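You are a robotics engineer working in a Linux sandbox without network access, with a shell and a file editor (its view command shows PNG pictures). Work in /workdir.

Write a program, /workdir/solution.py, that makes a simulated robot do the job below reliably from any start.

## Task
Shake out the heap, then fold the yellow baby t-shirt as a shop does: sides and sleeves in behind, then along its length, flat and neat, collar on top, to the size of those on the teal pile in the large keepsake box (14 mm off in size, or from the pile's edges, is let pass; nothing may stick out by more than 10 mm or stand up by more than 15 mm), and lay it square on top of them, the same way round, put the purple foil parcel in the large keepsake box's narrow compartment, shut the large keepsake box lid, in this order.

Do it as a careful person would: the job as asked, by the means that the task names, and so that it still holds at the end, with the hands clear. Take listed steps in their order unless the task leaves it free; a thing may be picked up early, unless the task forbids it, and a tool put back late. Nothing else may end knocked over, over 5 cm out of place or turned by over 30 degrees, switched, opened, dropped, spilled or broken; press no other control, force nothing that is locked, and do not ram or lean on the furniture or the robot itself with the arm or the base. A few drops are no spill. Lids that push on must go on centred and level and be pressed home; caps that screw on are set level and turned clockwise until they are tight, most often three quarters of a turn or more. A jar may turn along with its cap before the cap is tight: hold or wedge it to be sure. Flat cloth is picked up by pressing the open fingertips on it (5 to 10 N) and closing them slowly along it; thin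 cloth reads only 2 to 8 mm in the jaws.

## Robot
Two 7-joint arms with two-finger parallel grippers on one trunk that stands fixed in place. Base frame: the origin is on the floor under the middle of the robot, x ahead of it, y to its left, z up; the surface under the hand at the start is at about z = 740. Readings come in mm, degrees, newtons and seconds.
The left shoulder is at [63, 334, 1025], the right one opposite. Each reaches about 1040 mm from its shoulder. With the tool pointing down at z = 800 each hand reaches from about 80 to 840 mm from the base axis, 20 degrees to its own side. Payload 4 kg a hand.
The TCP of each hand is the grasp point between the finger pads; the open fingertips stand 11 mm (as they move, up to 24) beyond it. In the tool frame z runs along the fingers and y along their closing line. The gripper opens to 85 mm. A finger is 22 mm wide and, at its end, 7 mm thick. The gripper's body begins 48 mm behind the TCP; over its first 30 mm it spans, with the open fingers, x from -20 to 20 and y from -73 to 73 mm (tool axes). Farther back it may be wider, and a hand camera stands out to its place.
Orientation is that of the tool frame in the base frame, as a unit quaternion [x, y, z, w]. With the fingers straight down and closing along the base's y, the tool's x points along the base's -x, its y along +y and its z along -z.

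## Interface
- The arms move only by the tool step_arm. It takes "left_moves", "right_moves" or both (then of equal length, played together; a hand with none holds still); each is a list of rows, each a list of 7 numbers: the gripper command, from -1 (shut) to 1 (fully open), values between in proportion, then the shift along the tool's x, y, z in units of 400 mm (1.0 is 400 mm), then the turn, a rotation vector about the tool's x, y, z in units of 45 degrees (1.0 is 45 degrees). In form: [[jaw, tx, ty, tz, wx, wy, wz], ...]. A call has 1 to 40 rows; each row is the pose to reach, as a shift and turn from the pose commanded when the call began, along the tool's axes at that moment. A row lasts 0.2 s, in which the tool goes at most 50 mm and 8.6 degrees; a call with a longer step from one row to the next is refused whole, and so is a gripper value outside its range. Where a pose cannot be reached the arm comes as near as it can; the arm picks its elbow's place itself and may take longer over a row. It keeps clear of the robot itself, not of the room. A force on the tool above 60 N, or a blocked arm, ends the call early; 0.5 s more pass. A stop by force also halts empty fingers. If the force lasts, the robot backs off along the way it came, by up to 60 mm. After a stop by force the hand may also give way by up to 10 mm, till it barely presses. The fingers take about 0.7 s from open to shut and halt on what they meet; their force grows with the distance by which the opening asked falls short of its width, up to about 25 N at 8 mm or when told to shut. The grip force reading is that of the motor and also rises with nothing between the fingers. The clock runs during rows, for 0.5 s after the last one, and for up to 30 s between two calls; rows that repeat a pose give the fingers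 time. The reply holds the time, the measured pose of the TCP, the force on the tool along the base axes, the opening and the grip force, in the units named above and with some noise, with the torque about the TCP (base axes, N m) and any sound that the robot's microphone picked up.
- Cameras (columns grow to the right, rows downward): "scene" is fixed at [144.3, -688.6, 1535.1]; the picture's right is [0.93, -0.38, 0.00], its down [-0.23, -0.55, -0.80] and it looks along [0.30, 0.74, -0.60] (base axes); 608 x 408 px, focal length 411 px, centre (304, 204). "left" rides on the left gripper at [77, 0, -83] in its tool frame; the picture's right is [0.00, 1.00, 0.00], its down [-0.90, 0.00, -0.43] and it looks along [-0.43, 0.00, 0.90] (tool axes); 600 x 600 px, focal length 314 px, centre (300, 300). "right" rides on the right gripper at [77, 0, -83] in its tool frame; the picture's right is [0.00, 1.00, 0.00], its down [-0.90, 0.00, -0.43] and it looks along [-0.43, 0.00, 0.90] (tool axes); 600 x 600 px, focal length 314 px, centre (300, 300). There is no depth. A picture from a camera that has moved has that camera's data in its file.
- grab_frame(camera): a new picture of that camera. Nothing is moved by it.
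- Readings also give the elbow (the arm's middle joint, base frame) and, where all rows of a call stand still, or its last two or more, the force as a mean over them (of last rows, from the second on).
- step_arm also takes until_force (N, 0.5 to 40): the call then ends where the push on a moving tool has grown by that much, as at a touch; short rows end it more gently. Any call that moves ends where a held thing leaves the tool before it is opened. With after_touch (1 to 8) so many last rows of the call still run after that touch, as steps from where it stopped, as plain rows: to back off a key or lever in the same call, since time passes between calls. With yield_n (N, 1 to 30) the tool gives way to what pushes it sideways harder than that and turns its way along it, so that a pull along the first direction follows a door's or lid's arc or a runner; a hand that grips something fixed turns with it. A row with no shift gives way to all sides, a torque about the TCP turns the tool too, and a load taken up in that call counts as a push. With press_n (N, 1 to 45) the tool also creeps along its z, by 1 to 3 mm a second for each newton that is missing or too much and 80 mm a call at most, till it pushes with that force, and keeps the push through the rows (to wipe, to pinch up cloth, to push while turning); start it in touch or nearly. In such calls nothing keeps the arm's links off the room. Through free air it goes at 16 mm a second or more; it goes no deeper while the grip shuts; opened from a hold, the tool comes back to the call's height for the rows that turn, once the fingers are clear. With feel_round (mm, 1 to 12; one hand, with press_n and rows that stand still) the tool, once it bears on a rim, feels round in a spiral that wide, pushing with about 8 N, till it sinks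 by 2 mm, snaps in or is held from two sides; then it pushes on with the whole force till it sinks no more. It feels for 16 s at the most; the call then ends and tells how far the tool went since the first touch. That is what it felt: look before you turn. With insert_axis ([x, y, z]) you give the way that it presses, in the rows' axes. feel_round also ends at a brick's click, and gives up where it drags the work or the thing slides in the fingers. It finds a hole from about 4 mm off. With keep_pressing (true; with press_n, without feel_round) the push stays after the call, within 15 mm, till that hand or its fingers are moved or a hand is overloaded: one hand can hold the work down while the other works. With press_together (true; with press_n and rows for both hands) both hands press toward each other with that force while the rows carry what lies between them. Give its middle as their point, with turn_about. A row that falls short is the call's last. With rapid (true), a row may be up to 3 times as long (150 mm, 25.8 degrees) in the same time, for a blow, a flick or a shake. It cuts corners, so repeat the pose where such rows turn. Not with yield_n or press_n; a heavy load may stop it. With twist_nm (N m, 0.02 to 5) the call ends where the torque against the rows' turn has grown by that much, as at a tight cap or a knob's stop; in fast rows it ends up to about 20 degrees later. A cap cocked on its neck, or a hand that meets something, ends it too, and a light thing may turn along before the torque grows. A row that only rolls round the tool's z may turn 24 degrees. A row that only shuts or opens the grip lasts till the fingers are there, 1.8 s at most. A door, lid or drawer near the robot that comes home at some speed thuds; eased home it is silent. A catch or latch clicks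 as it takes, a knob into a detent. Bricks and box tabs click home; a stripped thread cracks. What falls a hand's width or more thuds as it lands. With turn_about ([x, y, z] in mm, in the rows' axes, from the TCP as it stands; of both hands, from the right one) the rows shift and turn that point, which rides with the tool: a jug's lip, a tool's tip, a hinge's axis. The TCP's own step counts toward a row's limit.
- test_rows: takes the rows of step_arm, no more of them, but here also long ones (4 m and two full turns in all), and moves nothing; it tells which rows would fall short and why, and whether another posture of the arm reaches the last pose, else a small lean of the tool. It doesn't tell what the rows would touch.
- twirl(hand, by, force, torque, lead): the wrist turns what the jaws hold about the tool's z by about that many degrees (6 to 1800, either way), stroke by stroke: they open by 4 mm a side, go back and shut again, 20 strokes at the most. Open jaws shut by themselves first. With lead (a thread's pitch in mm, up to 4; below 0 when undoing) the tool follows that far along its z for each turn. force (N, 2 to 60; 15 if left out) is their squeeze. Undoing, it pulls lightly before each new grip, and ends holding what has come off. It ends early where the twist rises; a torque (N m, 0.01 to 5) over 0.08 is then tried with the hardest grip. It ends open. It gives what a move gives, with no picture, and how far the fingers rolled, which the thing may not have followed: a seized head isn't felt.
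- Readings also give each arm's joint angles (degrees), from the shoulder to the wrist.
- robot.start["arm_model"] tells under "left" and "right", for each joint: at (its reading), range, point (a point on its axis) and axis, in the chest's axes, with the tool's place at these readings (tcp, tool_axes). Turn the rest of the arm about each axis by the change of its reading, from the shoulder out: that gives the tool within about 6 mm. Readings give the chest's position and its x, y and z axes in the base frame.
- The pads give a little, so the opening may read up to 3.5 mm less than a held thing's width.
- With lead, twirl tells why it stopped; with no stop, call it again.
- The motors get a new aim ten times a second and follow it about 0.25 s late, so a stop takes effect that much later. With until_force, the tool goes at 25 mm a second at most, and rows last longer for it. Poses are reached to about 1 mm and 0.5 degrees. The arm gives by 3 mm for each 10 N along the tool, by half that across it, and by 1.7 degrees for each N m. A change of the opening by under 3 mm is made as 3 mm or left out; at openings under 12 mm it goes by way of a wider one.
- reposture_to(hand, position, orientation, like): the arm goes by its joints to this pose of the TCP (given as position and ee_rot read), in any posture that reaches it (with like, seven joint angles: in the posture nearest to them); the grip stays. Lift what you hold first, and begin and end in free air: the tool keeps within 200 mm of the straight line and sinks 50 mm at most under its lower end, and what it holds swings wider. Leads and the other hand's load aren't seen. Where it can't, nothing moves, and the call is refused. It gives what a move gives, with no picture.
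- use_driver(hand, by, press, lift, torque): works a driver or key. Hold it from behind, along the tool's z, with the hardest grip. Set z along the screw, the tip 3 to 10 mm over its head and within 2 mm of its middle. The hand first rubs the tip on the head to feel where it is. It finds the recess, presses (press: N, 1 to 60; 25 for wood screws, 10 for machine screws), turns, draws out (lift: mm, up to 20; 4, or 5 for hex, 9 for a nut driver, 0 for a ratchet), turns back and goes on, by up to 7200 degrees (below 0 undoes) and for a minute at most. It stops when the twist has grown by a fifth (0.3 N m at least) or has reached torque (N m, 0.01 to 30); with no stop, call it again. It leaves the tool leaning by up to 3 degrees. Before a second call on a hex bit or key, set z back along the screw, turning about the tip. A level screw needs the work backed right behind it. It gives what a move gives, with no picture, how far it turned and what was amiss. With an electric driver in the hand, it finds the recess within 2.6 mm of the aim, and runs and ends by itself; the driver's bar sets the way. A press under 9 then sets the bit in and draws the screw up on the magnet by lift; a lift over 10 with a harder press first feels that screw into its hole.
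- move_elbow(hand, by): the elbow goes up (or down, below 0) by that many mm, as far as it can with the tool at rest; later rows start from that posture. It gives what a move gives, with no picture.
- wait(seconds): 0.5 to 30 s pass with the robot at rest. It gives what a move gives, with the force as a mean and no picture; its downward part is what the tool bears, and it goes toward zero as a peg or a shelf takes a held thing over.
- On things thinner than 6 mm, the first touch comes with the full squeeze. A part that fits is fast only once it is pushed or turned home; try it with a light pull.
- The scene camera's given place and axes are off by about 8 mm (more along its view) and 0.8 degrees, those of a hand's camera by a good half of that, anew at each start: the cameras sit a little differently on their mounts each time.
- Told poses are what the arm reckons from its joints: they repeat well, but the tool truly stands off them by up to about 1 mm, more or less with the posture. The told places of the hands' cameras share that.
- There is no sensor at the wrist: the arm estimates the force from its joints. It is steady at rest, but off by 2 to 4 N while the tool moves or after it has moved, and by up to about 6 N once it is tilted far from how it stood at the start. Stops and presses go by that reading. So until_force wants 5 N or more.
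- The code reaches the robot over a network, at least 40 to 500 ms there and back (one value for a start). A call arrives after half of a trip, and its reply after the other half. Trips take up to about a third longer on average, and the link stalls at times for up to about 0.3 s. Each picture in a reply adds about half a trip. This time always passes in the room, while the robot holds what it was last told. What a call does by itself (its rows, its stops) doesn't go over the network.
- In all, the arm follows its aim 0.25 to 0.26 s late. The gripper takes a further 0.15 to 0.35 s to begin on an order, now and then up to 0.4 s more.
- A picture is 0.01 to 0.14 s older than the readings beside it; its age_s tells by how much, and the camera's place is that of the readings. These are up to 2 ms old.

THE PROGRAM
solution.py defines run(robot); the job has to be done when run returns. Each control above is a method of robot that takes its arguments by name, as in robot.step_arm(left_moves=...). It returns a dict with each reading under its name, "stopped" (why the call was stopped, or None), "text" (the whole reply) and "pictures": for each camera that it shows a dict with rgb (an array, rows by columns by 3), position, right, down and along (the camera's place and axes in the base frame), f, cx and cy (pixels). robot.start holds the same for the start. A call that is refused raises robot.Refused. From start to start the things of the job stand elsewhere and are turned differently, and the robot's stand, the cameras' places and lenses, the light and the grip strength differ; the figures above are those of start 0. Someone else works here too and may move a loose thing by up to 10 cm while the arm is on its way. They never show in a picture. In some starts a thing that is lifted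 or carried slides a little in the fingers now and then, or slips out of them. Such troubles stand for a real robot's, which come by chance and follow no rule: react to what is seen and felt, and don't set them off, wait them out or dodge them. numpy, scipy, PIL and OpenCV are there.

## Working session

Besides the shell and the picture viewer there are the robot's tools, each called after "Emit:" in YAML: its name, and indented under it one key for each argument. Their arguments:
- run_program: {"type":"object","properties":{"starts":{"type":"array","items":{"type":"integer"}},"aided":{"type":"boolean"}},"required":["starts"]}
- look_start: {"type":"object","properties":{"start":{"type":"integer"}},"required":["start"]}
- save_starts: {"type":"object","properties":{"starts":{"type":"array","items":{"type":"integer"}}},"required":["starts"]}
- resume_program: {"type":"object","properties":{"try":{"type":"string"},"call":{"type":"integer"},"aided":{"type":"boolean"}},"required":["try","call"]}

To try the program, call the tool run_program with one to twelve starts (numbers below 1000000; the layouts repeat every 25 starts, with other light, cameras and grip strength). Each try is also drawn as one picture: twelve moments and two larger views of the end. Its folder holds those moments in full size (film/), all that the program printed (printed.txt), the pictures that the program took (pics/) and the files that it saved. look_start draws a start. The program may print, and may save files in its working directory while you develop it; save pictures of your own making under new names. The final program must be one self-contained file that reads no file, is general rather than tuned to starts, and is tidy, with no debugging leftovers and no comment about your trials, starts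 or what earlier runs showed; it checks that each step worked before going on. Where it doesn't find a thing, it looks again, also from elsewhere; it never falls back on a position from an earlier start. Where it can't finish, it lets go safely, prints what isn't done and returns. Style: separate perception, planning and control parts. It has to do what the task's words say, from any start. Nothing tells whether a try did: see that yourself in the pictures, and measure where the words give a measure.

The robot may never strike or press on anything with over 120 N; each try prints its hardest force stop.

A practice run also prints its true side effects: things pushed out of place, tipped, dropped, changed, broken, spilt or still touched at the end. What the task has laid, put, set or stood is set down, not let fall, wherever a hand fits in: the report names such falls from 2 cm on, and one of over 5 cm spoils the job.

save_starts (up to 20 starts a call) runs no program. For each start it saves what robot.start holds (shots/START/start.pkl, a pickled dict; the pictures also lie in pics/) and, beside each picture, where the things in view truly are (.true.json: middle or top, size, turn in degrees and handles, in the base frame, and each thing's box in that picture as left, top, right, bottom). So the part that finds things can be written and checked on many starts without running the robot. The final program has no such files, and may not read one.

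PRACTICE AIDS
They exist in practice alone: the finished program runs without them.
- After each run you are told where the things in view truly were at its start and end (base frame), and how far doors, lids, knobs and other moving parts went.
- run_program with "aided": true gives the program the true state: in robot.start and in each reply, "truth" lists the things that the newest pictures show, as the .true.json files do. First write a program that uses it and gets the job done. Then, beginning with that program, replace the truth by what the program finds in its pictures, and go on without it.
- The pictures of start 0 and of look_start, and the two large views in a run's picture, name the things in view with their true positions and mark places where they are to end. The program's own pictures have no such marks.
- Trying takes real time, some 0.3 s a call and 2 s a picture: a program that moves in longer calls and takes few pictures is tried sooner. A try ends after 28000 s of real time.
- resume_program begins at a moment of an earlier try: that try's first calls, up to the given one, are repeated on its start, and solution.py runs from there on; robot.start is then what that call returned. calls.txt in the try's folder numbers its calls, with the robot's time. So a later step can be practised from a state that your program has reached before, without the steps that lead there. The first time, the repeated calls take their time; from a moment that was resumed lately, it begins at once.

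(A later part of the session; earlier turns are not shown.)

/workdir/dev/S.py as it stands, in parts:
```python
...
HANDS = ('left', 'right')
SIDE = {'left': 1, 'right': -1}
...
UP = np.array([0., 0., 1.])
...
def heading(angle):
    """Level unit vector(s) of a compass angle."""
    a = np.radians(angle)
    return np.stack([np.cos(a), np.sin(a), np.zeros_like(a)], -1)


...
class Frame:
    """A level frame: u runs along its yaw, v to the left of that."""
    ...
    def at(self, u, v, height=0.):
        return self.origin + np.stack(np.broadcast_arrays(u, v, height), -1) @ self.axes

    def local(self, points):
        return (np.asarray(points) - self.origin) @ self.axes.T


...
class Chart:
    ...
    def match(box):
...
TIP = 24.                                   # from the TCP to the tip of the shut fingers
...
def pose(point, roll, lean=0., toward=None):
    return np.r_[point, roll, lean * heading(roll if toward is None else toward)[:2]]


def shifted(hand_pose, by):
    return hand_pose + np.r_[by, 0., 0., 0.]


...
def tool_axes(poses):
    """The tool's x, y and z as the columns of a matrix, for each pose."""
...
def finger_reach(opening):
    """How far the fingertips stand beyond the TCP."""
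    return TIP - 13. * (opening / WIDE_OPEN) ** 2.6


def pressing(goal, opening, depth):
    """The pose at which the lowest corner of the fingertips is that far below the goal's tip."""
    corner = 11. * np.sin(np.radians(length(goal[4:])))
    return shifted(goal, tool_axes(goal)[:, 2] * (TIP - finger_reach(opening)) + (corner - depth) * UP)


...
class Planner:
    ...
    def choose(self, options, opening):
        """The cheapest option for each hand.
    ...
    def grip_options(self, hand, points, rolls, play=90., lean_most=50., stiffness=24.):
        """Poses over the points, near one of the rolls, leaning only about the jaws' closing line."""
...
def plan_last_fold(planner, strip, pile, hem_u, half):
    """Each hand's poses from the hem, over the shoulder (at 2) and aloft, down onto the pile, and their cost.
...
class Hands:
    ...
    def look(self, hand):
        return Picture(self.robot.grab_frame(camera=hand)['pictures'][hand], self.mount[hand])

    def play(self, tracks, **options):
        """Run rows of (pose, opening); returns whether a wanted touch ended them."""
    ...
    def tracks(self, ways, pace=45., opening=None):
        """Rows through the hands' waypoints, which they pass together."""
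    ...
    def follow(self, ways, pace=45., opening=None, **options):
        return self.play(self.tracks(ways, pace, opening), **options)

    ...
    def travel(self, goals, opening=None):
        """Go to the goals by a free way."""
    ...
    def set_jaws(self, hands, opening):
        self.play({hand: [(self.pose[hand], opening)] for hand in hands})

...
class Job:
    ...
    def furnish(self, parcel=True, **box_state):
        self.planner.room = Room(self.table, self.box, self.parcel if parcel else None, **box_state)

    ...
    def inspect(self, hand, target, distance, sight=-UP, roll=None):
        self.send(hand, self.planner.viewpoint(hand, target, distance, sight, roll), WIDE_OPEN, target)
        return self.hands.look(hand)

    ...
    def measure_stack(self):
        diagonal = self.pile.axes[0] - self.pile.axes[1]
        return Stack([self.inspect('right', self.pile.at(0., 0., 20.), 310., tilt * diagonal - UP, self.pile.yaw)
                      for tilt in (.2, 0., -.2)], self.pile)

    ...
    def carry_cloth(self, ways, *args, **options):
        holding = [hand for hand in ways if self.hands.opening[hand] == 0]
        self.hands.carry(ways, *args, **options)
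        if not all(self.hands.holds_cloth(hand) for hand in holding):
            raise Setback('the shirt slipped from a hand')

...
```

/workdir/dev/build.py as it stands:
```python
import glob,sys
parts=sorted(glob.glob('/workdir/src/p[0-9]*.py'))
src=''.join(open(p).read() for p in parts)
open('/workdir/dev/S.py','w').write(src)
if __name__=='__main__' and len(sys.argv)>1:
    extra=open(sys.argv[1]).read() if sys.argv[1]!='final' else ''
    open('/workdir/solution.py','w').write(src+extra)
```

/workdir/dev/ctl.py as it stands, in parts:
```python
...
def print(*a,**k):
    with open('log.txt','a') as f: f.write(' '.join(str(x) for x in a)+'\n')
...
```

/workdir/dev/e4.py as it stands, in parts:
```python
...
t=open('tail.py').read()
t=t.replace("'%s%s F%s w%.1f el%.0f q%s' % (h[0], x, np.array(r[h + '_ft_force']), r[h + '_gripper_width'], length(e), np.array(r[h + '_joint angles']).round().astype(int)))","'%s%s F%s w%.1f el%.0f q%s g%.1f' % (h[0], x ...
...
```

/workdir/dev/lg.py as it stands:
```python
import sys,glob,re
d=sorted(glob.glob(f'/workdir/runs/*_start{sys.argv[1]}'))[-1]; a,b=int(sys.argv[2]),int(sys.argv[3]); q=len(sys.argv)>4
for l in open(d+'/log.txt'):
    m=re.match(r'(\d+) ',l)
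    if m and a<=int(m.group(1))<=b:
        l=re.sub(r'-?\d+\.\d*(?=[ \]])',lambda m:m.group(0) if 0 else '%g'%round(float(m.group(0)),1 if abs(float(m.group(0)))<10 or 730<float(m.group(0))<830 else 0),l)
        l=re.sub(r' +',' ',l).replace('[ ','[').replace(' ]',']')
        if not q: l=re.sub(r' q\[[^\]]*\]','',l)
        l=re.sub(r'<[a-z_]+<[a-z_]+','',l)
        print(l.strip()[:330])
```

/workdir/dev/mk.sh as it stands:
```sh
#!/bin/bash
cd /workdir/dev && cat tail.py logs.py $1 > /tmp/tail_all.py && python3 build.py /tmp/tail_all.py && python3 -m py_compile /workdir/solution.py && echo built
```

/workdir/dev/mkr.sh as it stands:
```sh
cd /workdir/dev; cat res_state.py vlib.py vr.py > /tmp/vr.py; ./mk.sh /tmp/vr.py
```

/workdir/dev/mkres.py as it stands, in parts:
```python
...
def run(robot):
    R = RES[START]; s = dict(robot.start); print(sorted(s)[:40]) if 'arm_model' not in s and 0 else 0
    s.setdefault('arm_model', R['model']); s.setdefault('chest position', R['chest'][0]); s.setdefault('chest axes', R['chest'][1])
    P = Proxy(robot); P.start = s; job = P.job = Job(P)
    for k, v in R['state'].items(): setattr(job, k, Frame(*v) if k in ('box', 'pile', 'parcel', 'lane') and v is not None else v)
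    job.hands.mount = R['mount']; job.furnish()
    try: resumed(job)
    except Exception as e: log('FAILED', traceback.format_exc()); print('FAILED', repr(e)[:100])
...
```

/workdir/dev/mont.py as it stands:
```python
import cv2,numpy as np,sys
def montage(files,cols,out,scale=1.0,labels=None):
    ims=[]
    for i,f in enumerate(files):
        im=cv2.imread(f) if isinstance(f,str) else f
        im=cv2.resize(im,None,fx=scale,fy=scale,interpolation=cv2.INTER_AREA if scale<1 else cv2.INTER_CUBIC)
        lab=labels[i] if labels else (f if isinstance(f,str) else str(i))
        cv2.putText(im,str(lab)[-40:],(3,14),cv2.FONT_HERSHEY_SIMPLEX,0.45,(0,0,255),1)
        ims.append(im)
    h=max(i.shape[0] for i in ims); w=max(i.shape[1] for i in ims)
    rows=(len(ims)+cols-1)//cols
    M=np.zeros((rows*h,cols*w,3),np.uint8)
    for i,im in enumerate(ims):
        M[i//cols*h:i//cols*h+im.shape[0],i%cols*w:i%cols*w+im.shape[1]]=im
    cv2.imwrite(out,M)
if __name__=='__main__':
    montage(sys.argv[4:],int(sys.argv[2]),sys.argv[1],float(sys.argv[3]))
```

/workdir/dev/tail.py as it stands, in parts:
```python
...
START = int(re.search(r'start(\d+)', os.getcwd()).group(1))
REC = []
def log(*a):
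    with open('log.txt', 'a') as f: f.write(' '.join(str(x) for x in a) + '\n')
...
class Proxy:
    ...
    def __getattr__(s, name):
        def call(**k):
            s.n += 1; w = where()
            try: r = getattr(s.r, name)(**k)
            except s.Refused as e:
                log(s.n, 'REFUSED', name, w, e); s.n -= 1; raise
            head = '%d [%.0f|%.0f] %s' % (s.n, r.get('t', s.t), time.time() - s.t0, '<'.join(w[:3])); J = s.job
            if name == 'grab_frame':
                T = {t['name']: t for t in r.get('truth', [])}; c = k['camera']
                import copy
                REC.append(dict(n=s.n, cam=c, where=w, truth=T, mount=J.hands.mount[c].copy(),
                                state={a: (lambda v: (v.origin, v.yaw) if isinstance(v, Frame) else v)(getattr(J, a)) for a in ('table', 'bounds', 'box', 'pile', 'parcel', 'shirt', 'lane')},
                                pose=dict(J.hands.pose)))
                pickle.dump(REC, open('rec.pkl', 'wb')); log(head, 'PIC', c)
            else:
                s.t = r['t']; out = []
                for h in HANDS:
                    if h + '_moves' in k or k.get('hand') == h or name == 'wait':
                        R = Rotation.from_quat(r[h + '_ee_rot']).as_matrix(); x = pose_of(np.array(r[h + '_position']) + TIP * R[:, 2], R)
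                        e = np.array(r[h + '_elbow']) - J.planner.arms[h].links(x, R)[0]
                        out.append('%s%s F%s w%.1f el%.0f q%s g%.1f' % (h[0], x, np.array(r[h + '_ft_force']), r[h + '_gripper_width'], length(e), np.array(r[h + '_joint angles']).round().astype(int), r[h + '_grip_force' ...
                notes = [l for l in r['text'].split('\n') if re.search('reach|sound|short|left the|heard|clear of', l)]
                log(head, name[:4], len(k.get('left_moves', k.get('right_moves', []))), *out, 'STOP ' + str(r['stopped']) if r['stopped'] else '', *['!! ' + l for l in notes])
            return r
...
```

View /workdir/view/a.png

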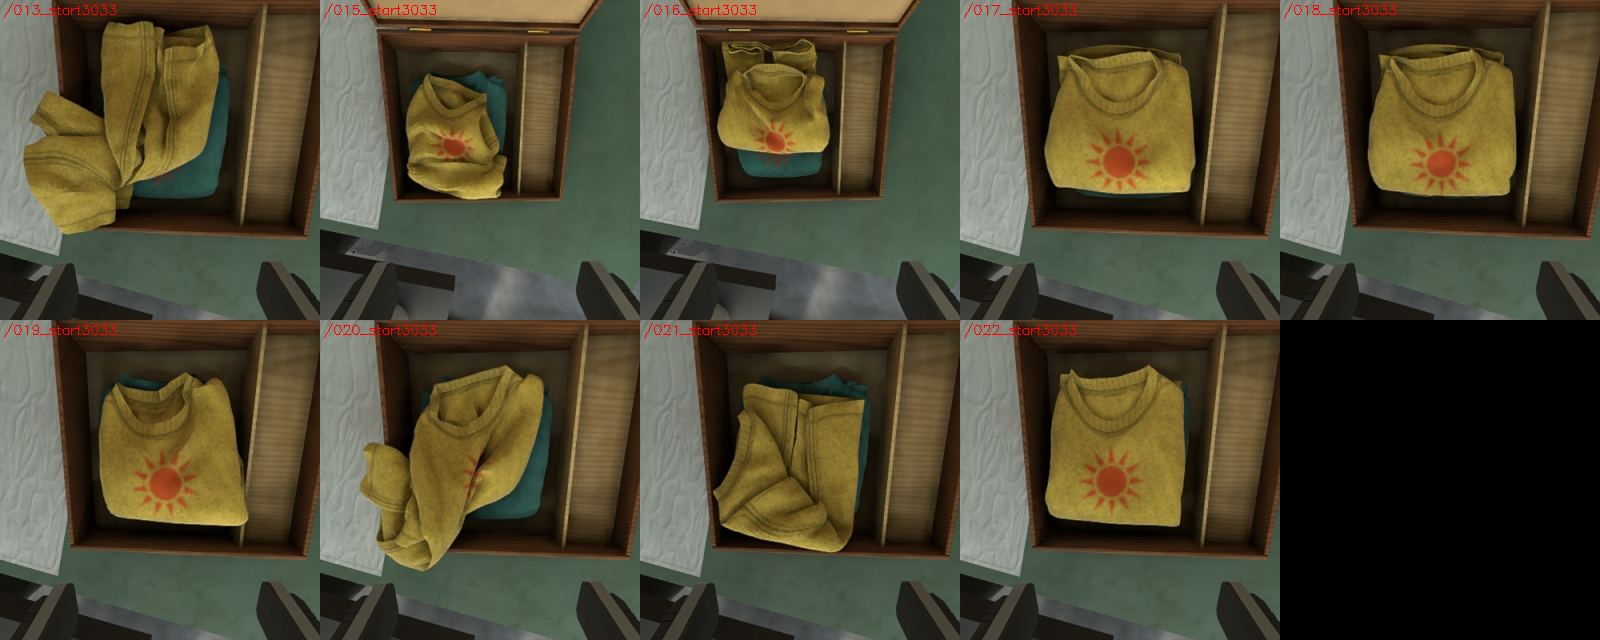

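```bash
cd /workdir/dev; cat >> logs.py <<'E'
def tell(job, label):
    T = REC[-1]['truth']; t = T.get('yellow baby t-shirt'); L = lambda a: job.pile.local(np.array(a)).round().astype(int).tolist()
    if t: log('   # T', label, 'corners', L(t['corners']), 'own', L(t['own_corners']), 'neck', L(t['neck']), 'top', round(t['top_z'] - job.pile.origin[2]), 'teal', [L(x['centre'])[:2] for x in ALL_TRUTH if x['name'].startswith('folded teal')])
def snap(job, label, cams=('right',)):
    for c in cams: job.hands.look(c)
    tell(job, label)
E
python3 - <<'E'
s=open('/workdir/dev/tail.py').read()
s=s.replace("c = k['camera']\n","c = k['camera']; ALL_TRUTH[:] = r.get('truth', [])\n").replace("REC = []\n","REC = []; ALL_TRUTH = []\n")
open('/workdir/dev/tail.py','w').write(s)
E
cat > vr.py <<'E'
def slide(job, by, turn, height, opening=70., half=42., at=(0., 0.)):
    P = job.pile; start = Frame(P.at(*at), P.yaw); end = Frame(P.at(at[0] + by[0], at[1] + by[1]), P.yaw + turn)
    job.furnish(hollow=True)
    options = {h: job.planner.grip_options(h, [f.at(0., SIDE[h] * half, height) for f in (start, end)], [P.yaw - SIDE[h] * 90., P.yaw + SIDE[h] * 90.], 30.) for h in HANDS}
    runs, cost = job.planner.choose(options, opening); log('   # slide cost', cost, runs)
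    job.hands.travel({h: shifted(r[0], 70. * UP) for h, r in runs.items()}, opening)
    job.hands.follow({h: [pressing(r[0], opening, -15.), pressing(r[0], opening, 0.), pressing(r[0], opening, 0.), pressing(r[0], opening, 0.)] for h, r in runs.items()}, 20.)
    job.hands.follow({h: [pressing(r[1], opening, 0.)] * 2 for h, r in runs.items()}, 8.)
    job.hands.follow({h: [shifted(r[1], 70. * UP)] for h, r in runs.items()}, 20.)
    job.furnish()
def look1(job, label):
    job.inspect('right', job.pile.at(0., 0., 20.), 310., -UP, job.pile.yaw); tell(job, label)
def resumed(job):
    H = job.hands; H.opening = dict.fromkeys(HANDS, 0.); job.furnish(hollow=True); P = job.pile
    runs, cost = plan_last_fold(job.planner, Frame(np.array([414.9, 167.4, 739.8]), 3.3), P, dict(left=341.3, right=331.3), 52.)
    for h in HANDS: H.pose[h] = runs[h][7]
    job.carry_cloth({h: run[8:10] for h, run in runs.items()}, (0., 0., 0., 8., 12., 12.), 32.); snap(job, 'mid', HANDS)
    job.carry_cloth({h: run[10:] for h, run in runs.items()}, (0., 0., 0., 8., 12., 12.), 32.); snap(job, 'down', HANDS)
    H.set_jaws(HANDS, 24.); snap(job, 'open', HANDS)
    for d in (23., 23.):
        H.follow({h: [shifted(H.pose[h], d * heading(P.yaw))] for h in HANDS}, 16.); snap(job, 'wipe', HANDS)
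    H.follow({h: [shifted(H.pose[h], 5. * heading(P.yaw) + 90. * UP)] for h in HANDS}); snap(job, 'up', HANDS)
    look1(job, 'left')
    slide(job, (-30., -15.), 0., 12., 60., at=(25., 12.)); look1(job, 'slide12')
    slide(job, (-15., 0.), 0., 7., 60.); look1(job, 'slide7')
E
python3 mkres.py 023_start4001:123; ./mkr.sh
```

```text
built
```

Emit:
resume_program:
  try: "023_start4001"
  call: 123
  aided: true

```text
start 4001: the program ran to its end; ended at 381 s after 32 calls; force stops 0; side effects: none; picture: runs/024_start4001/film.png
truly, at the start (base frame, mm): yellow baby t-shirt middle [590.0, -592.0, 772.0], its own corners (two of the hem, then the upper outer ends) [[558.0, -533.0, 742.0], [570.0, -574.0, 742.0], [535.0, -667.0, 745.0], [685.0, -561.0, 741.0]], the middle of its top edge [630.0, -674.0, 749.0], 25% lying open; purple foil parcel middle [515.0, 462.0, 758.0], turned -50.0 degrees; large keepsake box's narrow compartment top [547.0, -316.0, 782.0], turned -107.0 degrees; large keepsake box lid middle [726.0, -265.0, 942.0], turned to 102.0 degrees (shut 0.0, open 102.0)
truly, at the end (base frame, mm): yellow baby t-shirt middle [611.0, -177.0, 796.0], its own corners (two of the hem, then the upper outer ends) [[704.0, -153.0, 818.0], [667.0, -215.0, 800.0], [604.0, -139.0, 796.0], [592.0, -195.0, 790.0]], the middle of its top edge [655.0, -194.0, 815.0], 27% lying open; purple foil parcel middle [515.0, 462.0, 758.0], turned -50.0 degrees; large keepsake box's narrow compartment top [547.0, -316.0, 782.0], turned -107.0 degrees; large keepsake box lid middle [726.0, -265.0, 942.0], turned to 102.0 degrees (shut 0.0, open 102.0); folded teal t-shirt middle [583.0, -187.0, 774.0], turned -107.0 degrees; large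 keepsake box middle [577.0, -219.0, 782.0], turned -107.0 degrees; folded teal t-shirt middle [587.0, -197.0, 754.0], turned -107.0 degrees
truly, parts that move: large keepsake box lid turns from 0 (shut) to 102 (open) degrees: 102 at the start, 102 to 102 on the way, 102 at the end
```

```bash
cd /workdir/dev; cat > t55.py <<'E'
from rr import *
d=sorted(glob.glob(f'/workdir/runs/{int(sys.argv[1]):03d}_*'))[-1]; cols=int(sys.argv[2]); sc=float(sys.argv[3])
fs=sorted(f for f in glob.glob(d+'/pics/*.png') if '/000_' not in f)
if len(sys.argv)>4: fs=[fs[int(i)] for i in sys.argv[4].split(',')]
montage([cv2.imread(f)[:500] for f in fs],cols,'/workdir/view/a.png',sc,[os.path.basename(f) for f in fs])
E
grep -h '#' ../runs/024_*/log.txt | cut -c1-260; python3 lg.py 4001 1 60 | grep -E 'slide' | cut -c1-220; python3 t55.py 24 6 .5
```

```text
   # plan_last_fold ('cost', 3.9, {'left': 341.3, 'right': 331.3}, 'half', 52.0, 'strip', [414.9, 167.4, 739.8], 3.3, {'left': [[93.3, -0.0, 0.5], [93.3, 6.9, 1.3], [73.1, 24.5, -5.4]], 'right': [[-102.8, 7.1, 31.4], [-89.5, 6.9, 12.9], [-107.3, 25.5, -2.3]]})
   # T mid corners [[-130, -90, 49], [-45, -74, 112], [-46, 65, 128], [-130, 75, 48]] own [[-52, 34, 146], [-45, -18, 127], [-95, 28, 64], [-90, -24, 52]] neck [-67, 8, 124] top 149 teal [[4, 2], [11, -6]]
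   # T down corners [[-71, -89, 17], [48, -76, 9], [52, 65, 6], [-78, 77, 21]] own [[41, 35, 34], [54, -22, 17], [-31, 30, 12], [-40, -25, 5]] neck [27, 7, 17] top 36 teal [[4, 2], [11, -6]]
   # T open corners [[-72, -89, 15], [48, -76, 8], [58, 64, 16], [-79, 76, 19]] own [[44, 35, 38], [53, -15, 12], [-31, 30, 12], [-40, -25, 5]] neck [24, 7, 16] top 38 teal [[4, 2], [11, -6]]
   # T wipe corners [[-72, -83, 17], [75, -66, 15], [79, 63, 33], [-67, 82, 19]] own [[63, 32, 32], [57, -14, 6], [-22, 33, 12], [-36, -21, 5]] neck [44, 7, 15] top 36 teal [[4, 2], [11, -6]]
   # T wipe corners [[-64, -72, 17], [86, -71, 11], [103, 62, 30], [-46, 92, 19]] own [[85, 32, 31], [69, -13, 5], [-5, 39, 12], [-24, -14, 5]] neck [66, 8, 16] top 36 teal [[4, 2], [11, -6]]
   # T up corners [[-22, -61, 13], [120, -40, 22], [100, 70, 114], [-17, 100, 14]] own [[98, 35, 109], [101, 12, 46], [30, 55, 24], [22, -2, 10]] neck [83, 16, 75] top 124 teal [[4, 2], [11, -6]]
   # T left corners [[-20, -60, 16], [121, -38, 6], [120, 100, 38], [-17, 100, 15]] own [[111, 71, 43], [110, 19, 10], [30, 59, 12], [24, -2, 7]] neck [96, 30, 26] top 43 teal [[4, 2], [11, -6]]
   # slide cost 1.2461414248602674 {'left': array([[ 618.4, -143.7,  795.8,   72.9,   -4.4,  -14.3],
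   # T slide12 corners [[-36, -54, 9], [121, -42, 5], [119, 94, 15], [-19, 100, 6]] own [[103, 71, 38], [101, 4, 12], [21, 55, 12], [23, -3, 7]] neck [89, 18, 32] top 45 teal [[4, 2], [11, -6]]
   # slide cost 0.8081765742883888 {'left': array([[ 591. , -147.9,  790.8,   72.9,   -2.9,   -9.6],
   # T slide7 corners [[-46, -54, 6], [119, -41, 6], [119, 96, 27], [-28, 100, 5]] own [[110, 70, 34], [92, 0, 16], [10, 54, 12], [15, -3, 6]] neck [75, 17, 31] top 46 teal [[4, 2], [11, -6]]
```

View /workdir/view/a.png

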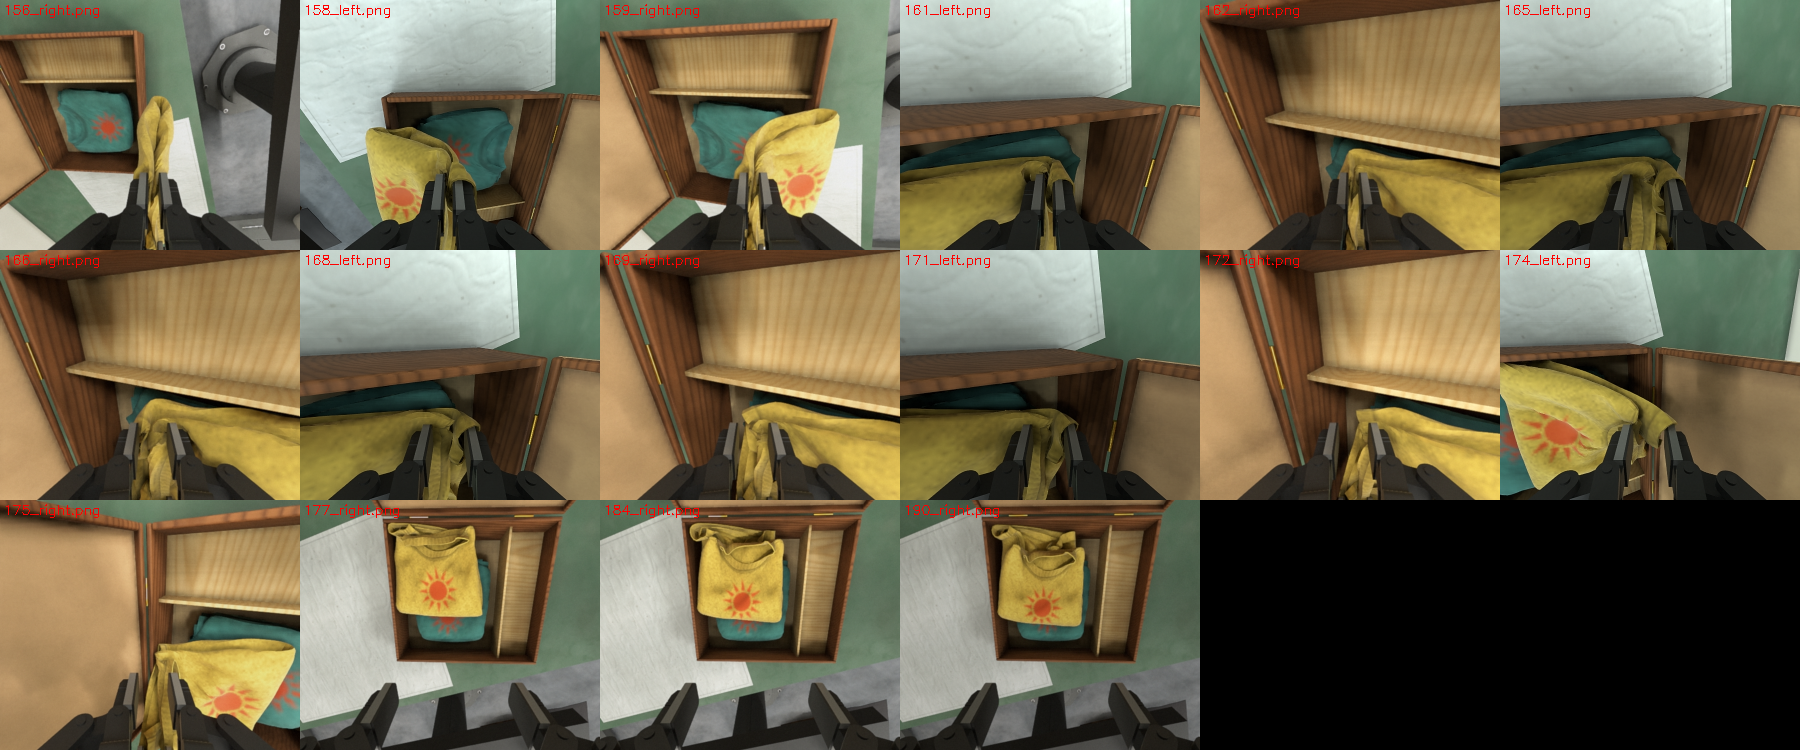

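```bash
cd /workdir/dev; grep -n . ../runs/024_start4001/calls.txt | sed -n '122,132p'; cat > vlib.py <<'E'
def look1(job, label):
    job.inspect('right', job.pile.at(0., 0., 20.), 310., -UP, job.pile.yaw); tell(job, label)
def stack(job, label):
    try: job.measure_stack()
    except Setback: pass
    tell(job, label)
def unpinch(job, steps):
    """steps: (opening, advance of near finger, rise)"""
    H = job.hands; fwd = heading(job.pile.yaw); tracks = {}
    for h in HANDS:
        here = H.base[h]; c = tool_axes(here)[:, 1]; c = c * np.sign(c @ fwd); z = tool_axes(here)[:, 2]
        tracks[h] = [(shifted(here, c * w / 2 + a * fwd + r * UP + z * (TIP - finger_reach(w))), w) for w, a, r in steps]
    H.play(tracks)
def begin(job):
    H = job.hands; H.opening = dict.fromkeys(HANDS, 0.); job.furnish(hollow=True); P = job.pile
    runs, cost = plan_last_fold(job.planner, Frame(np.array([414.9, 167.4, 739.8]), 3.3), P, dict(left=341.3, right=331.3), 52.)
    for h in HANDS: H.pose[h] = runs[h][7]
    job.carry_cloth({h: run[8:] for h, run in runs.items()}, (0., 0., 0., 8., 12., 12.), 32.); H.base = dict(H.pose)
    return H, P
E
cat > vr.py <<'E'
def resumed(job):
    H, P = begin(job)
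    unpinch(job, [(14, 0, 0), (24, 0, 0), (34, 0, 0), (44, 0, 0), (54, 0, 0), (54, 0, 0)]); snap(job, 'open', HANDS)
    unpinch(job, [(54, 5, 2), (54, 10, 5), (54, 14, 10)]); snap(job, 'push', HANDS)
    unpinch(job, [(54, 14, 30), (54, 8, 60), (54, 0, 90)]); snap(job, 'up', HANDS)
    job.furnish(); stack(job, 'end')
E
./mkr.sh
```

```text
122:122 334.5 s grab_frame
123:123 334.8 s grab_frame
124:124 338.4 s step_arm
125:125 338.6 s grab_frame
126:126 338.9 s grab_frame
127:127 340.9 s step_arm
128:128 341.1 s grab_frame
129:129 341.5 s grab_frame
130:130 342.9 s step_arm
131:131 343.1 s grab_frame
132:132 343.4 s grab_frame
built
```

Emit:
resume_program:
  try: "023_start4001"
  call: 123
  aided: true

```text
start 4001: the program ran to its end; ended at 354 s after 16 calls; force stops 0; side effects: none; picture: runs/025_start4001/film.png
truly, at the start (base frame, mm): yellow baby t-shirt middle [590.0, -592.0, 772.0], its own corners (two of the hem, then the upper outer ends) [[558.0, -533.0, 742.0], [570.0, -574.0, 742.0], [535.0, -667.0, 745.0], [685.0, -561.0, 741.0]], the middle of its top edge [630.0, -674.0, 749.0], 25% lying open; purple foil parcel middle [515.0, 462.0, 758.0], turned -50.0 degrees; large keepsake box's narrow compartment top [547.0, -316.0, 782.0], turned -107.0 degrees; large keepsake box lid middle [726.0, -265.0, 942.0], turned to 102.0 degrees (shut 0.0, open 102.0)
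truly, at the end (base frame, mm): yellow baby t-shirt middle [570.0, -186.0, 798.0], its own corners (two of the hem, then the upper outer ends) [[663.0, -186.0, 799.0], [631.0, -218.0, 789.0], [561.0, -151.0, 796.0], [536.0, -202.0, 789.0]], the middle of its top edge [622.0, -194.0, 808.0], 27% lying open; purple foil parcel middle [515.0, 462.0, 758.0], turned -50.0 degrees; large keepsake box's narrow compartment top [547.0, -316.0, 782.0], turned -107.0 degrees; large keepsake box lid middle [726.0, -265.0, 942.0], turned to 102.0 degrees (shut 0.0, open 102.0); folded teal t-shirt middle [583.0, -187.0, 774.0], turned -107.0 degrees; large keepsake box middle [577.0, -219.0, 782.0], turned -107.0 degrees; folded teal t-shirt middle [587.0, -197.0, 754.0], turned -107.0 degrees
truly, parts that move: large keepsake box lid turns from 0 (shut) to 102 (open) degrees: 102 at the start, 102 to 102 on the way, 102 at the end
```

```bash
cd /workdir/dev; grep -h '#' ../runs/025_*/log.txt | grep -v plan_last | cut -c1-260; python3 t55.py 25 4 .7 1,2,3,4,5,6,8
```

```text
   # T open corners [[-67, -91, 17], [80, -61, 8], [88, 65, 2], [-78, 74, 19]] own [[81, 27, 15], [59, -14, 7], [-28, 30, 12], [-37, -26, 5]] neck [32, 8, 19] top 36 teal [[4, 2], [11, -6]]
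   # T push corners [[-68, -91, 15], [78, -65, 18], [88, 65, 2], [-78, 74, 19]] own [[80, 26, 15], [59, -13, 5], [-28, 30, 12], [-37, -26, 5]] neck [42, 7, 23] top 36 teal [[4, 2], [11, -6]]
   # T up corners [[-68, -91, 15], [78, -65, 18], [88, 65, 2], [-79, 74, 19]] own [[80, 27, 15], [59, -13, 5], [-28, 30, 12], [-37, -26, 5]] neck [43, 7, 24] top 41 teal [[4, 2], [11, -6]]
   # __init__ ('bounds', [[-84.0, -93.0], [85.0, 81.0]], 'top', 37.5, 'level', 24.0, {'size': 11.0, 'overhang': 11.5, 'shortfall': 5.0, 'sticking out': 12.0, 'standing up': 17.5, 'shape': 0.9})
   # T end corners [[-68, -91, 15], [78, -65, 18], [88, 65, 2], [-79, 74, 19]] own [[80, 27, 15], [59, -13, 5], [-28, 30, 12], [-37, -26, 5]] neck [43, 7, 24] top 41 teal [[4, 2], [11, -6]]
```

View /workdir/view/a.png

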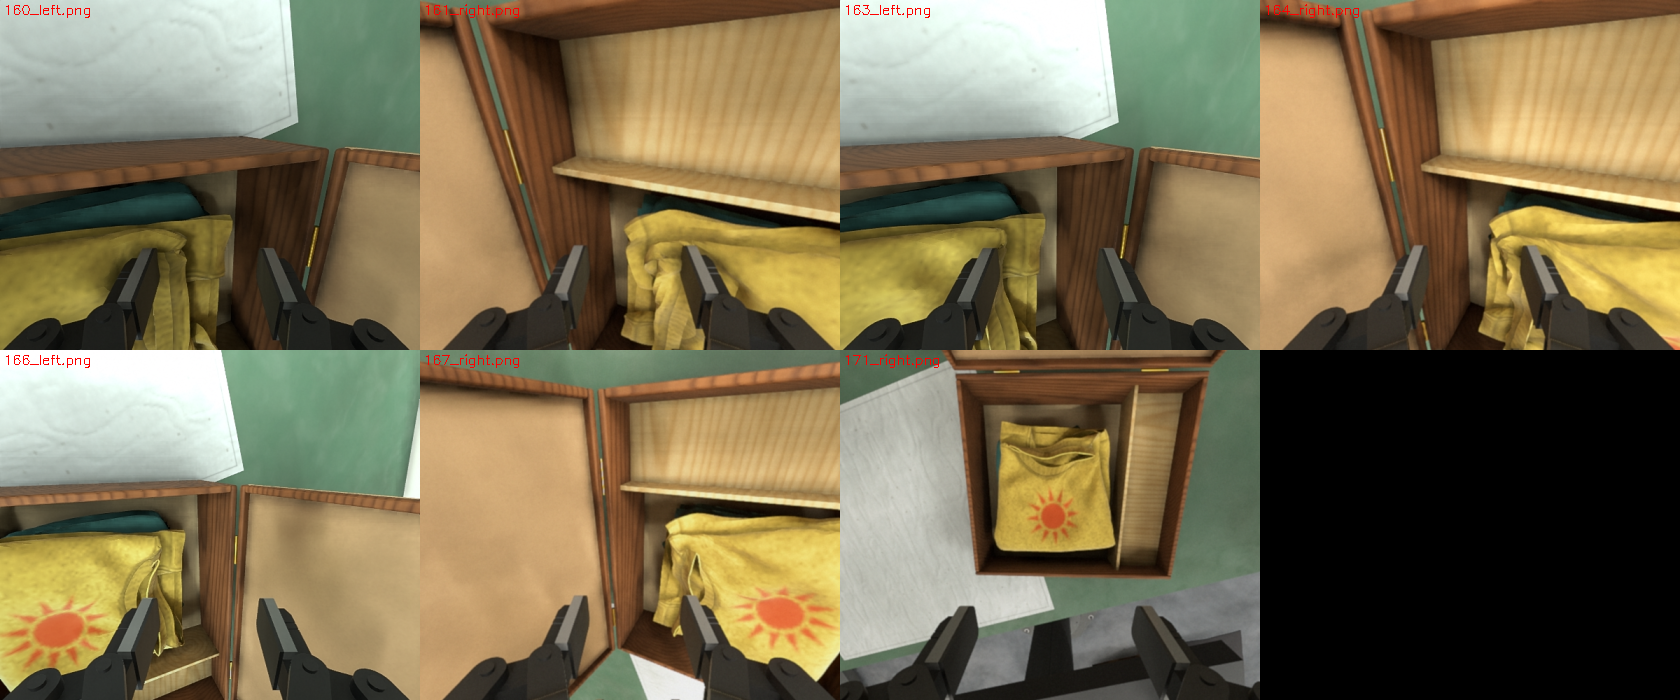

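```bash
cd /workdir/dev; ls ../runs | tail -3; cat > vr.py <<'E'
def resumed(job):
    H, P = begin(job)
    unpinch(job, [(14, 0, 0), (24, 0, 0), (34, 0, 0), (44, 0, 0), (54, 0, 0), (54, 0, 0), (54, 5, 2), (54, 10, 4), (48, 16, 5), (42, 22, 5), (36, 28, 5), (30, 34, 5), (30, 38, 5), (30, 41, 5)]); snap(job, 'push', HANDS)
    unpinch(job, [(30, 41, 14), (30, 41, 30), (30, 35, 60), (30, 25, 90)]); snap(job, 'up', HANDS)
    job.furnish(); stack(job, 'end')
E
./mkr.sh
```

```text
023_start4023
024_start4001
025_start4001
built
```

Emit:
resume_program:
  try: "023_start4001"
  call: 123
  aided: true

```text
start 4001: the program ran to its end; ended at 353 s after 13 calls; force stops 0; side effects: none; picture: runs/026_start4001/film.png
truly, at the start (base frame, mm): yellow baby t-shirt middle [590.0, -592.0, 772.0], its own corners (two of the hem, then the upper outer ends) [[558.0, -533.0, 742.0], [570.0, -574.0, 742.0], [535.0, -667.0, 745.0], [685.0, -561.0, 741.0]], the middle of its top edge [630.0, -674.0, 749.0], 25% lying open; purple foil parcel middle [515.0, 462.0, 758.0], turned -50.0 degrees; large keepsake box's narrow compartment top [547.0, -316.0, 782.0], turned -107.0 degrees; large keepsake box lid middle [726.0, -265.0, 942.0], turned to 102.0 degrees (shut 0.0, open 102.0)
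truly, at the end (base frame, mm): yellow baby t-shirt middle [570.0, -187.0, 797.0], its own corners (two of the hem, then the upper outer ends) [[663.0, -186.0, 799.0], [630.0, -218.0, 789.0], [560.0, -151.0, 796.0], [535.0, -204.0, 789.0]], the middle of its top edge [654.0, -202.0, 804.0], 28% lying open; purple foil parcel middle [515.0, 462.0, 758.0], turned -50.0 degrees; large keepsake box's narrow compartment top [547.0, -316.0, 782.0], turned -107.0 degrees; large keepsake box lid middle [726.0, -265.0, 942.0], turned to 102.0 degrees (shut 0.0, open 102.0); folded teal t-shirt middle [583.0, -187.0, 774.0], turned -107.0 degrees; large keepsake box middle [577.0, -219.0, 782.0], turned -107.0 degrees; folded teal t-shirt middle [587.0, -197.0, 754.0], turned -107.0 degrees
truly, parts that move: large keepsake box lid turns from 0 (shut) to 102 (open) degrees: 102 at the start, 102 to 102 on the way, 102 at the end
```

```bash
cd /workdir/dev; k=$(ls ../runs | tail -1 | cut -c1-3); echo $k; grep -h '#' ../runs/${k}_*/log.txt | grep -v plan_last | cut -c1-260; python3 t55.py $((10#$k)) 3 .7 1,2,3,4,6
```

```text
026
   # T push corners [[-68, -92, 14], [81, -67, 15], [88, 65, 3], [-80, 74, 20]] own [[80, 28, 15], [58, -14, 5], [-29, 30, 12], [-37, -28, 5]] neck [73, 9, 23] top 35 teal [[4, 2], [11, -6]]
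   # T up corners [[-68, -92, 14], [81, -68, 16], [88, 65, 2], [-80, 74, 20]] own [[80, 27, 15], [58, -14, 5], [-29, 30, 12], [-37, -28, 5]] neck [76, 9, 20] top 37 teal [[4, 2], [11, -6]]
   # __init__ ('bounds', [[-84.0, -94.0], [85.0, 80.0]], 'top', 34.5, 'level', 24.0, {'size': 11.0, 'overhang': 12.5, 'shortfall': 5.0, 'sticking out': 12.0, 'standing up': 14.5, 'shape': 0.8})
   # T end corners [[-68, -92, 14], [81, -68, 16], [88, 65, 2], [-80, 74, 20]] own [[80, 27, 15], [58, -14, 5], [-29, 30, 12], [-37, -28, 5]] neck [76, 9, 20] top 37 teal [[4, 2], [11, -6]]
```

View /workdir/view/a.png

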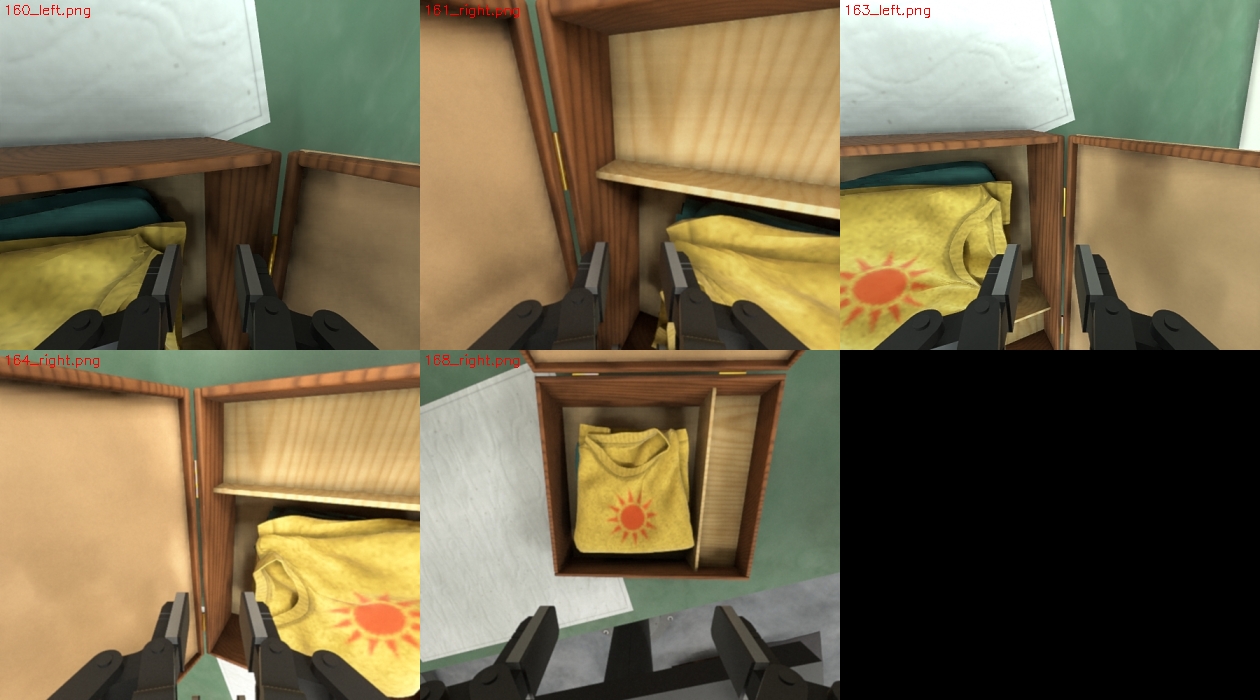

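```bash
cd /workdir/dev; cat > lg.py <<'E'
import sys,glob,re
k,n=(sys.argv[1].split(':') if ':' in sys.argv[1] else ('*',sys.argv[1]))
k=k if k=='*' else f'{int(k):03d}'
d=sorted(glob.glob(f'/workdir/runs/{k}_start{n}'))[-1]; a,b=int(sys.argv[2]),int(sys.argv[3]); q=len(sys.argv)>4; last=0
for l in open(d+'/log.txt'):
    m=re.match(r'(\d+) ',l)
    if m: last=int(m.group(1))
    if a<=last<=b and (m or l.startswith('   #') or 'SETBACK' in l) and 'PIC' not in l:
        l=re.sub(r'-?\d+\.\d*(?=[ \]])',lambda m:'%g'%round(float(m.group(0)),1 if abs(float(m.group(0)))<10 or 730<float(m.group(0))<830 else 0),l)
        l=re.sub(r' +',' ',l).replace('[ ','[').replace(' ]',']')
        if not q: l=re.sub(r' q\[[^\]]*\]','',l)
        else: l=re.sub(r' F\[[^\]]*\]| g[\d.]+','',l)
        l=re.sub(r'<[a-z_]+<[a-z_]+','',l); l=re.sub(r' \[\d+\|\d+\]','',l)
        print(l.strip()[:250])
E
python3 lg.py 23:4001 138 150; echo; python3 lg.py 23:4007 152 166 q; echo;  python3 lg.py 23:4004 398 426
```

```text
138 send step 3 l[339 230 1169 20 0.1 0] F[-0.5 0.5 0.1] w40 el3 g0.1 r[538 -178 885 -17 0.1 -0.4] F[-1.5 0.3 -0.4] w40 el25 g0
139 take_shirt_back<stack_shirt step 2 r[539 -177 825.5 -17 0.1 -0.4] F[-2.3 0.6 0.4] w40 el26 g0
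140 take_shirt_back<stack_shirt step 15 r[540 -176 791.5 -17 0.1 -0.4] F[-0.8 0.3 3.4] w40 el26 g0.6 STOP stopped in row 15 (right hand): the force on the tool changed by as much as was asked; the commanded pose now lies on the row's line, as far alo
141 take_shirt_back<stack_shirt step 9 r[538 -176 791 -17 0.2 0.3] F[-1.2 0.4 2.6] w4.4 el24 g8.6
142 carry_cloth step 9 r[509 -168 1123 -17 0.1 0.3] F[-1.9 0.6 0] w4 el15 g7.2
SETBACK None
143 put_down_cloth wait 0 l[339 230 1170 20 0.1 0] F[0 0.4 0.6] w40 el3 g0 r[509 -168 1123 -17 0.2 0.3] F[-2 0.6 -0.1] w4 el15 g7.7
144 put_down_cloth step 1 l[339 230 1170 20 0.1 0] F[0 0.5 0.6] w40 el3 g0.1
145 put_down_cloth step 7 l[340 541 1170 20 0.1 0.1] F[1 0.4 -0.5] w40 el26 g0.1 r[509 -168 1178 -17 0.2 0.3] F[-1.5 0.3 -1.1] w4 el14 g7.5
146 let_go wait 0 l[340 541 1170 20 0.1 0] F[1 0.5 -0.5] w40 el26 g0 r[509 -168 1178 -17 0.2 0.3] F[-1.5 0.3 -1.1] w4 el14 g6.4
147 let_go step 3 l[340 542 1170 20 0.1 0] F[0.5 0.2 0] w40 el26 g0 r[508 -169 1178 -17 0.2 0.3] F[-1 0.8 -0.6] w40 el13 g0.1
# take_shirt_back done
148 send step 9 l[405 182 1091 -0.2 24 -0] F[0 3.9 -2] w85 el6 g0.1 r[339 -232 1168 -20 0.2 -0] F[-0.3 1.7 0.5] w85 el4 g0.1
150 send step 4 l[562 182 1128 -0.2 0 0.3] F[-0.7 2.6 1] w85 el5 g0.2 r[339 -232 1168 -20 0.2 -0] F[-2.1 1.5 1] w85 el3 g0

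152 send step 3 l[558 207 1123 -0.3 7.8 -0.1] w85 el89 q[-144 -26 -136 60 -19 92 2] r[340 -230 1169 -20 0 -0] w85 el7 q[38 -2 18 82 1 100 -40]
153 send move 0 l[558 207 1123 -0.2 7.8 -0.2] w85 el59 q[-152 -24 -152 60 -10 90 -3]
# pile_moved False
# pile_moved False
# find_hem (None, 'area', np.int64(20546), 'print', np.int64(0))
155 take_cloth step 15 l[343 482 1170 20 -0.3 -0.2] w41 el51 q[-156 -6 -116 76 -6 102 19] r[682 122 798.5 84 1.3 15] w40 el14 q[30 73 -4 22 -8 76 55]
156 take_cloth step 9 r[684 124 745.8 85 1.5 15] w6.6 el16 q[30 76 -5 25 -8 70 56]
157 carry_cloth step 13 l[342 511 1170 20 -0.3 -0.3] w41 el76 q[-161 -10 -111 74 -10 103 28] r[522 150 1249 90 14 53] w6.2 el40 q[14 20 -23 68 -33 54 68]
158 catch_other_cuff move 0 l[342 511 1170 20 -0.2 -0.2] w41 el76 q[-161 -10 -111 74 -10 103 28]
159 catch_other_cuff step 23 l[396 486 1114 -2.3 3.4 -19] w41 el190 q[-175 -32 -94 76 -42 117 74] !! left hand out of reach, approached as far as the arm can: row 6 (row 6: joint 1, 6 at its end (1 is at the shoulder); short by 15 mm and 6 degrees)
# lay_by_cuffs raised a move ended early: out of reach
SETBACK Setback('a move ended early: out of reach') ['spread_shirt', 'new', 'lay_by_cuffs', 'catch_other_cuff', 'travel', 'play']
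160 put_down_cloth wait 0 l[396 486 1114 -2.2 3.4 -19] w41 el189 q[-175 -32 -94 76 -42 117 74] r[523 150 1248 90 14 53] w6.2 el41 q[14 20 -23 68 -33 54 68]
161 put_down_cloth step 1 l[396 486 1114 -2.2 3.4 -19] w41 el189 q[-175 -32 -94 76 -42 117 74]
162 put_down_cloth move 0 l[396 486 1114 -2.2 3.4 -19] w41 el190 q[-175 -32 -94 76 -42 117 74] !! left hand out of reach, approached as far as the arm can: row 1
163 put_down_cloth step 5 l[340 567 1170 20 -0.1 -0.2] w41 el175 q[-170 -27 -86 69 -29 110 53] r[523 150 1248 90 14 53] w6.2 el41 q[14 20 -23 68 -33 54 68]
164 put_down_cloth move 0 l[340 567 1170 20 -0.2 -0.2] w41 el110 q[-174 -18 -107 69 -17 105 41] !! left hand out of reach, approached as far as the arm can: row 1
165 let_go wait 0 l[340 567 1170 20 -0.2 -0.2] w41 el110 q[-174 -18 -107 69 -17 105 41] r[523 150 1248 90 14 53] w6.2 el41 q[14 20 -23 68 -33 54 68]
166 let_go step 3 l[340 567 1170 20 -0.2 -0.2] w41 el110 q[-174 -18 -107 69 -17 105 41] r[523 150 1248 90 14 53] w41 el41 q[14 20 -23 68 -33 54 68]

398 send move 0 l[534 48 838 -0.2 0.1 0.2] F[-1 -0.1 1] w38 el62 g13
399 set_down_parcel step 1 l[533 46 819 -0.2 0.1 0.2] F[0.7 0.4 -0.1] w38 el72 g14
400 set_down_parcel step 24 l[535 46 763.9 -0.2 0.1 0.2] F[0.3 -1.2 2.1] w38 el98 g13 STOP stopped in row 21 (left hand): the force on the tool changed by as much as was asked; the commanded pose now lies on the row's line, as far along as the tool g
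401 set_down_parcel step 1 l[534 46 763.3 -0.2 0.1 0.2] F[0.1 0.7 0.5] w46 el98 g0.3
402 set_down_parcel step 5 l[532 46 838 0.3 0.2 0.1] F[1.2 -0.7 -0.4] w46 el98 g0
# move_parcel done
403 send move 0 l[532 46 838 0.3 0.2 0.1] F[0.4 -0.3 -0.4] w46 el71 g0
404 send step 3 l[472 56 923 -16 8.2 0.1] F[-0.5 -0.4 -0.5] w85 el87 g0 r[339 -314 1169 -20 -0.1 0.4] F[0.1 -1.3 -1.5] w85 el5 g0
405 send move 0 l[472 56 923 -16 8.2 0.1] F[0.4 -0.4 0] w85 el70 g0
407 send move 0 l[472 56 923 -16 8.2 0.1] F[0.4 -0.4 -0.1] w85 el70 g0.1
408 send step 12 l[338 398 1169 20 -0.1 -0.2] F[-0.3 1.4 1.2] w70 el3 g0.1 r[534 40 819.9 -0.1 -0.1 0.5] F[1.8 -0.9 -1] w70 el53 g0.1
410 take_parcel step 13 r[533 41 759.4 -0.1 -0.1 0.5] F[0.7 -1.7 -0.4] w70 el56 g0
411 take_parcel step 1 r[533 41 759.9 -0.1 0.1 0.3] F[0.4 -1.4 0.9] w39 el56 g17
412 take_parcel step 4 r[533 41 829.1 -0.1 0.1 0.2] F[-0.1 -1.8 -1.9] w37 el53 g6.9
413 set_down_parcel step 2 r[534 41 886 -0.1 0 0.2] F[1.5 -1.9 -1.2] w35 el49 g0.1 STOP stopped in row 2 (right hand): the held thing left the tool; the commanded pose is now the measured one !! stopped in row 2 (right hand): the held thing left the 
# move_parcel raised a move ended early: stopped in row 2 (right hand): the held thing left the tool; the commanded pose is now the measured one
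414 let_go<stow_parcel wait 0 l[338 398 1169 20 -0.1 -0.2] F[0 1.3 1] w70 el3 g0 r[534 41 886 -0.1 0 0.2] F[1.5 -1.9 -1.2] w35 el49 g0.1
415 let_go<stow_parcel step 4 l[337 400 1169 20 -0.1 -0.2] F[-0.2 0.8 0.4] w70 el3 g0 r[534 40 946 -0.1 0 0.2] F[0.7 -1.2 -0.4] w70 el44 g0
416 send step 10 l[473 49 925 -17 8 -0.2] F[-0.1 0.7 0.1] w85 el83 g0.1 r[340 -321 1170 -20 0.1 -0] F[-0.1 -0.7 -0.3] w85 el4 g0.1
417 send move 0 l[473 50 924 -17 8 -0.2] F[0.1 0.7 -0.6] w85 el77 g0.2
419 send move 0 l[473 50 924 -17 8 -0.2] F[0.2 0.6 -0.6] w85 el77 g0
420 send step 12 l[338 404 1169 20 0 -0.1] F[0.2 -0.3 0.2] w70 el3 g0 r[541 43 818.7 13 0.2 -0.1] F[0.1 -1.7 1.1] w70 el56 g0.2
422 take_parcel step 13 r[540 43 758.2 13 0.2 -0.1] F[0.7 -1.5 0.3] w70 el55 g0
423 take_parcel step 1 r[541 43 759.1 13 -0.1 -0.1] F[0.7 -2.3 1.5] w39 el56 g13
424 take_parcel step 4 r[540 44 828.4 13 0.1 0] F[0.5 -1.5 -1.1] w40 el53 g2.2 STOP stopped in row 4 (right hand): the held thing left the tool; the commanded pose is now the measured one !! stopped in row 4 (right hand): the held thing left the tool
# move_parcel raised a move ended early: stopped in row 4 (right hand): the held thing left the tool; the commanded pose is now the measured one
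425 let_go<stow_parcel wait 0 l[338 404 1169 20 0 -0.1] F[0.1 -0.3 0.3] w70 el3 g0.1 r[540 44 828.4 13 0.1 0] F[0.5 -1.6 -1.1] w36 el53 g0
426 let_go<stow_parcel step 4 l[338 404 1169 20 0 -0.1] F[0 -0.3 0.6] w70 el3 g0.1 r[540 44 888 13 0.1 0] F[0.9 -1.1 -1.2] w70 el49 g0.1
```

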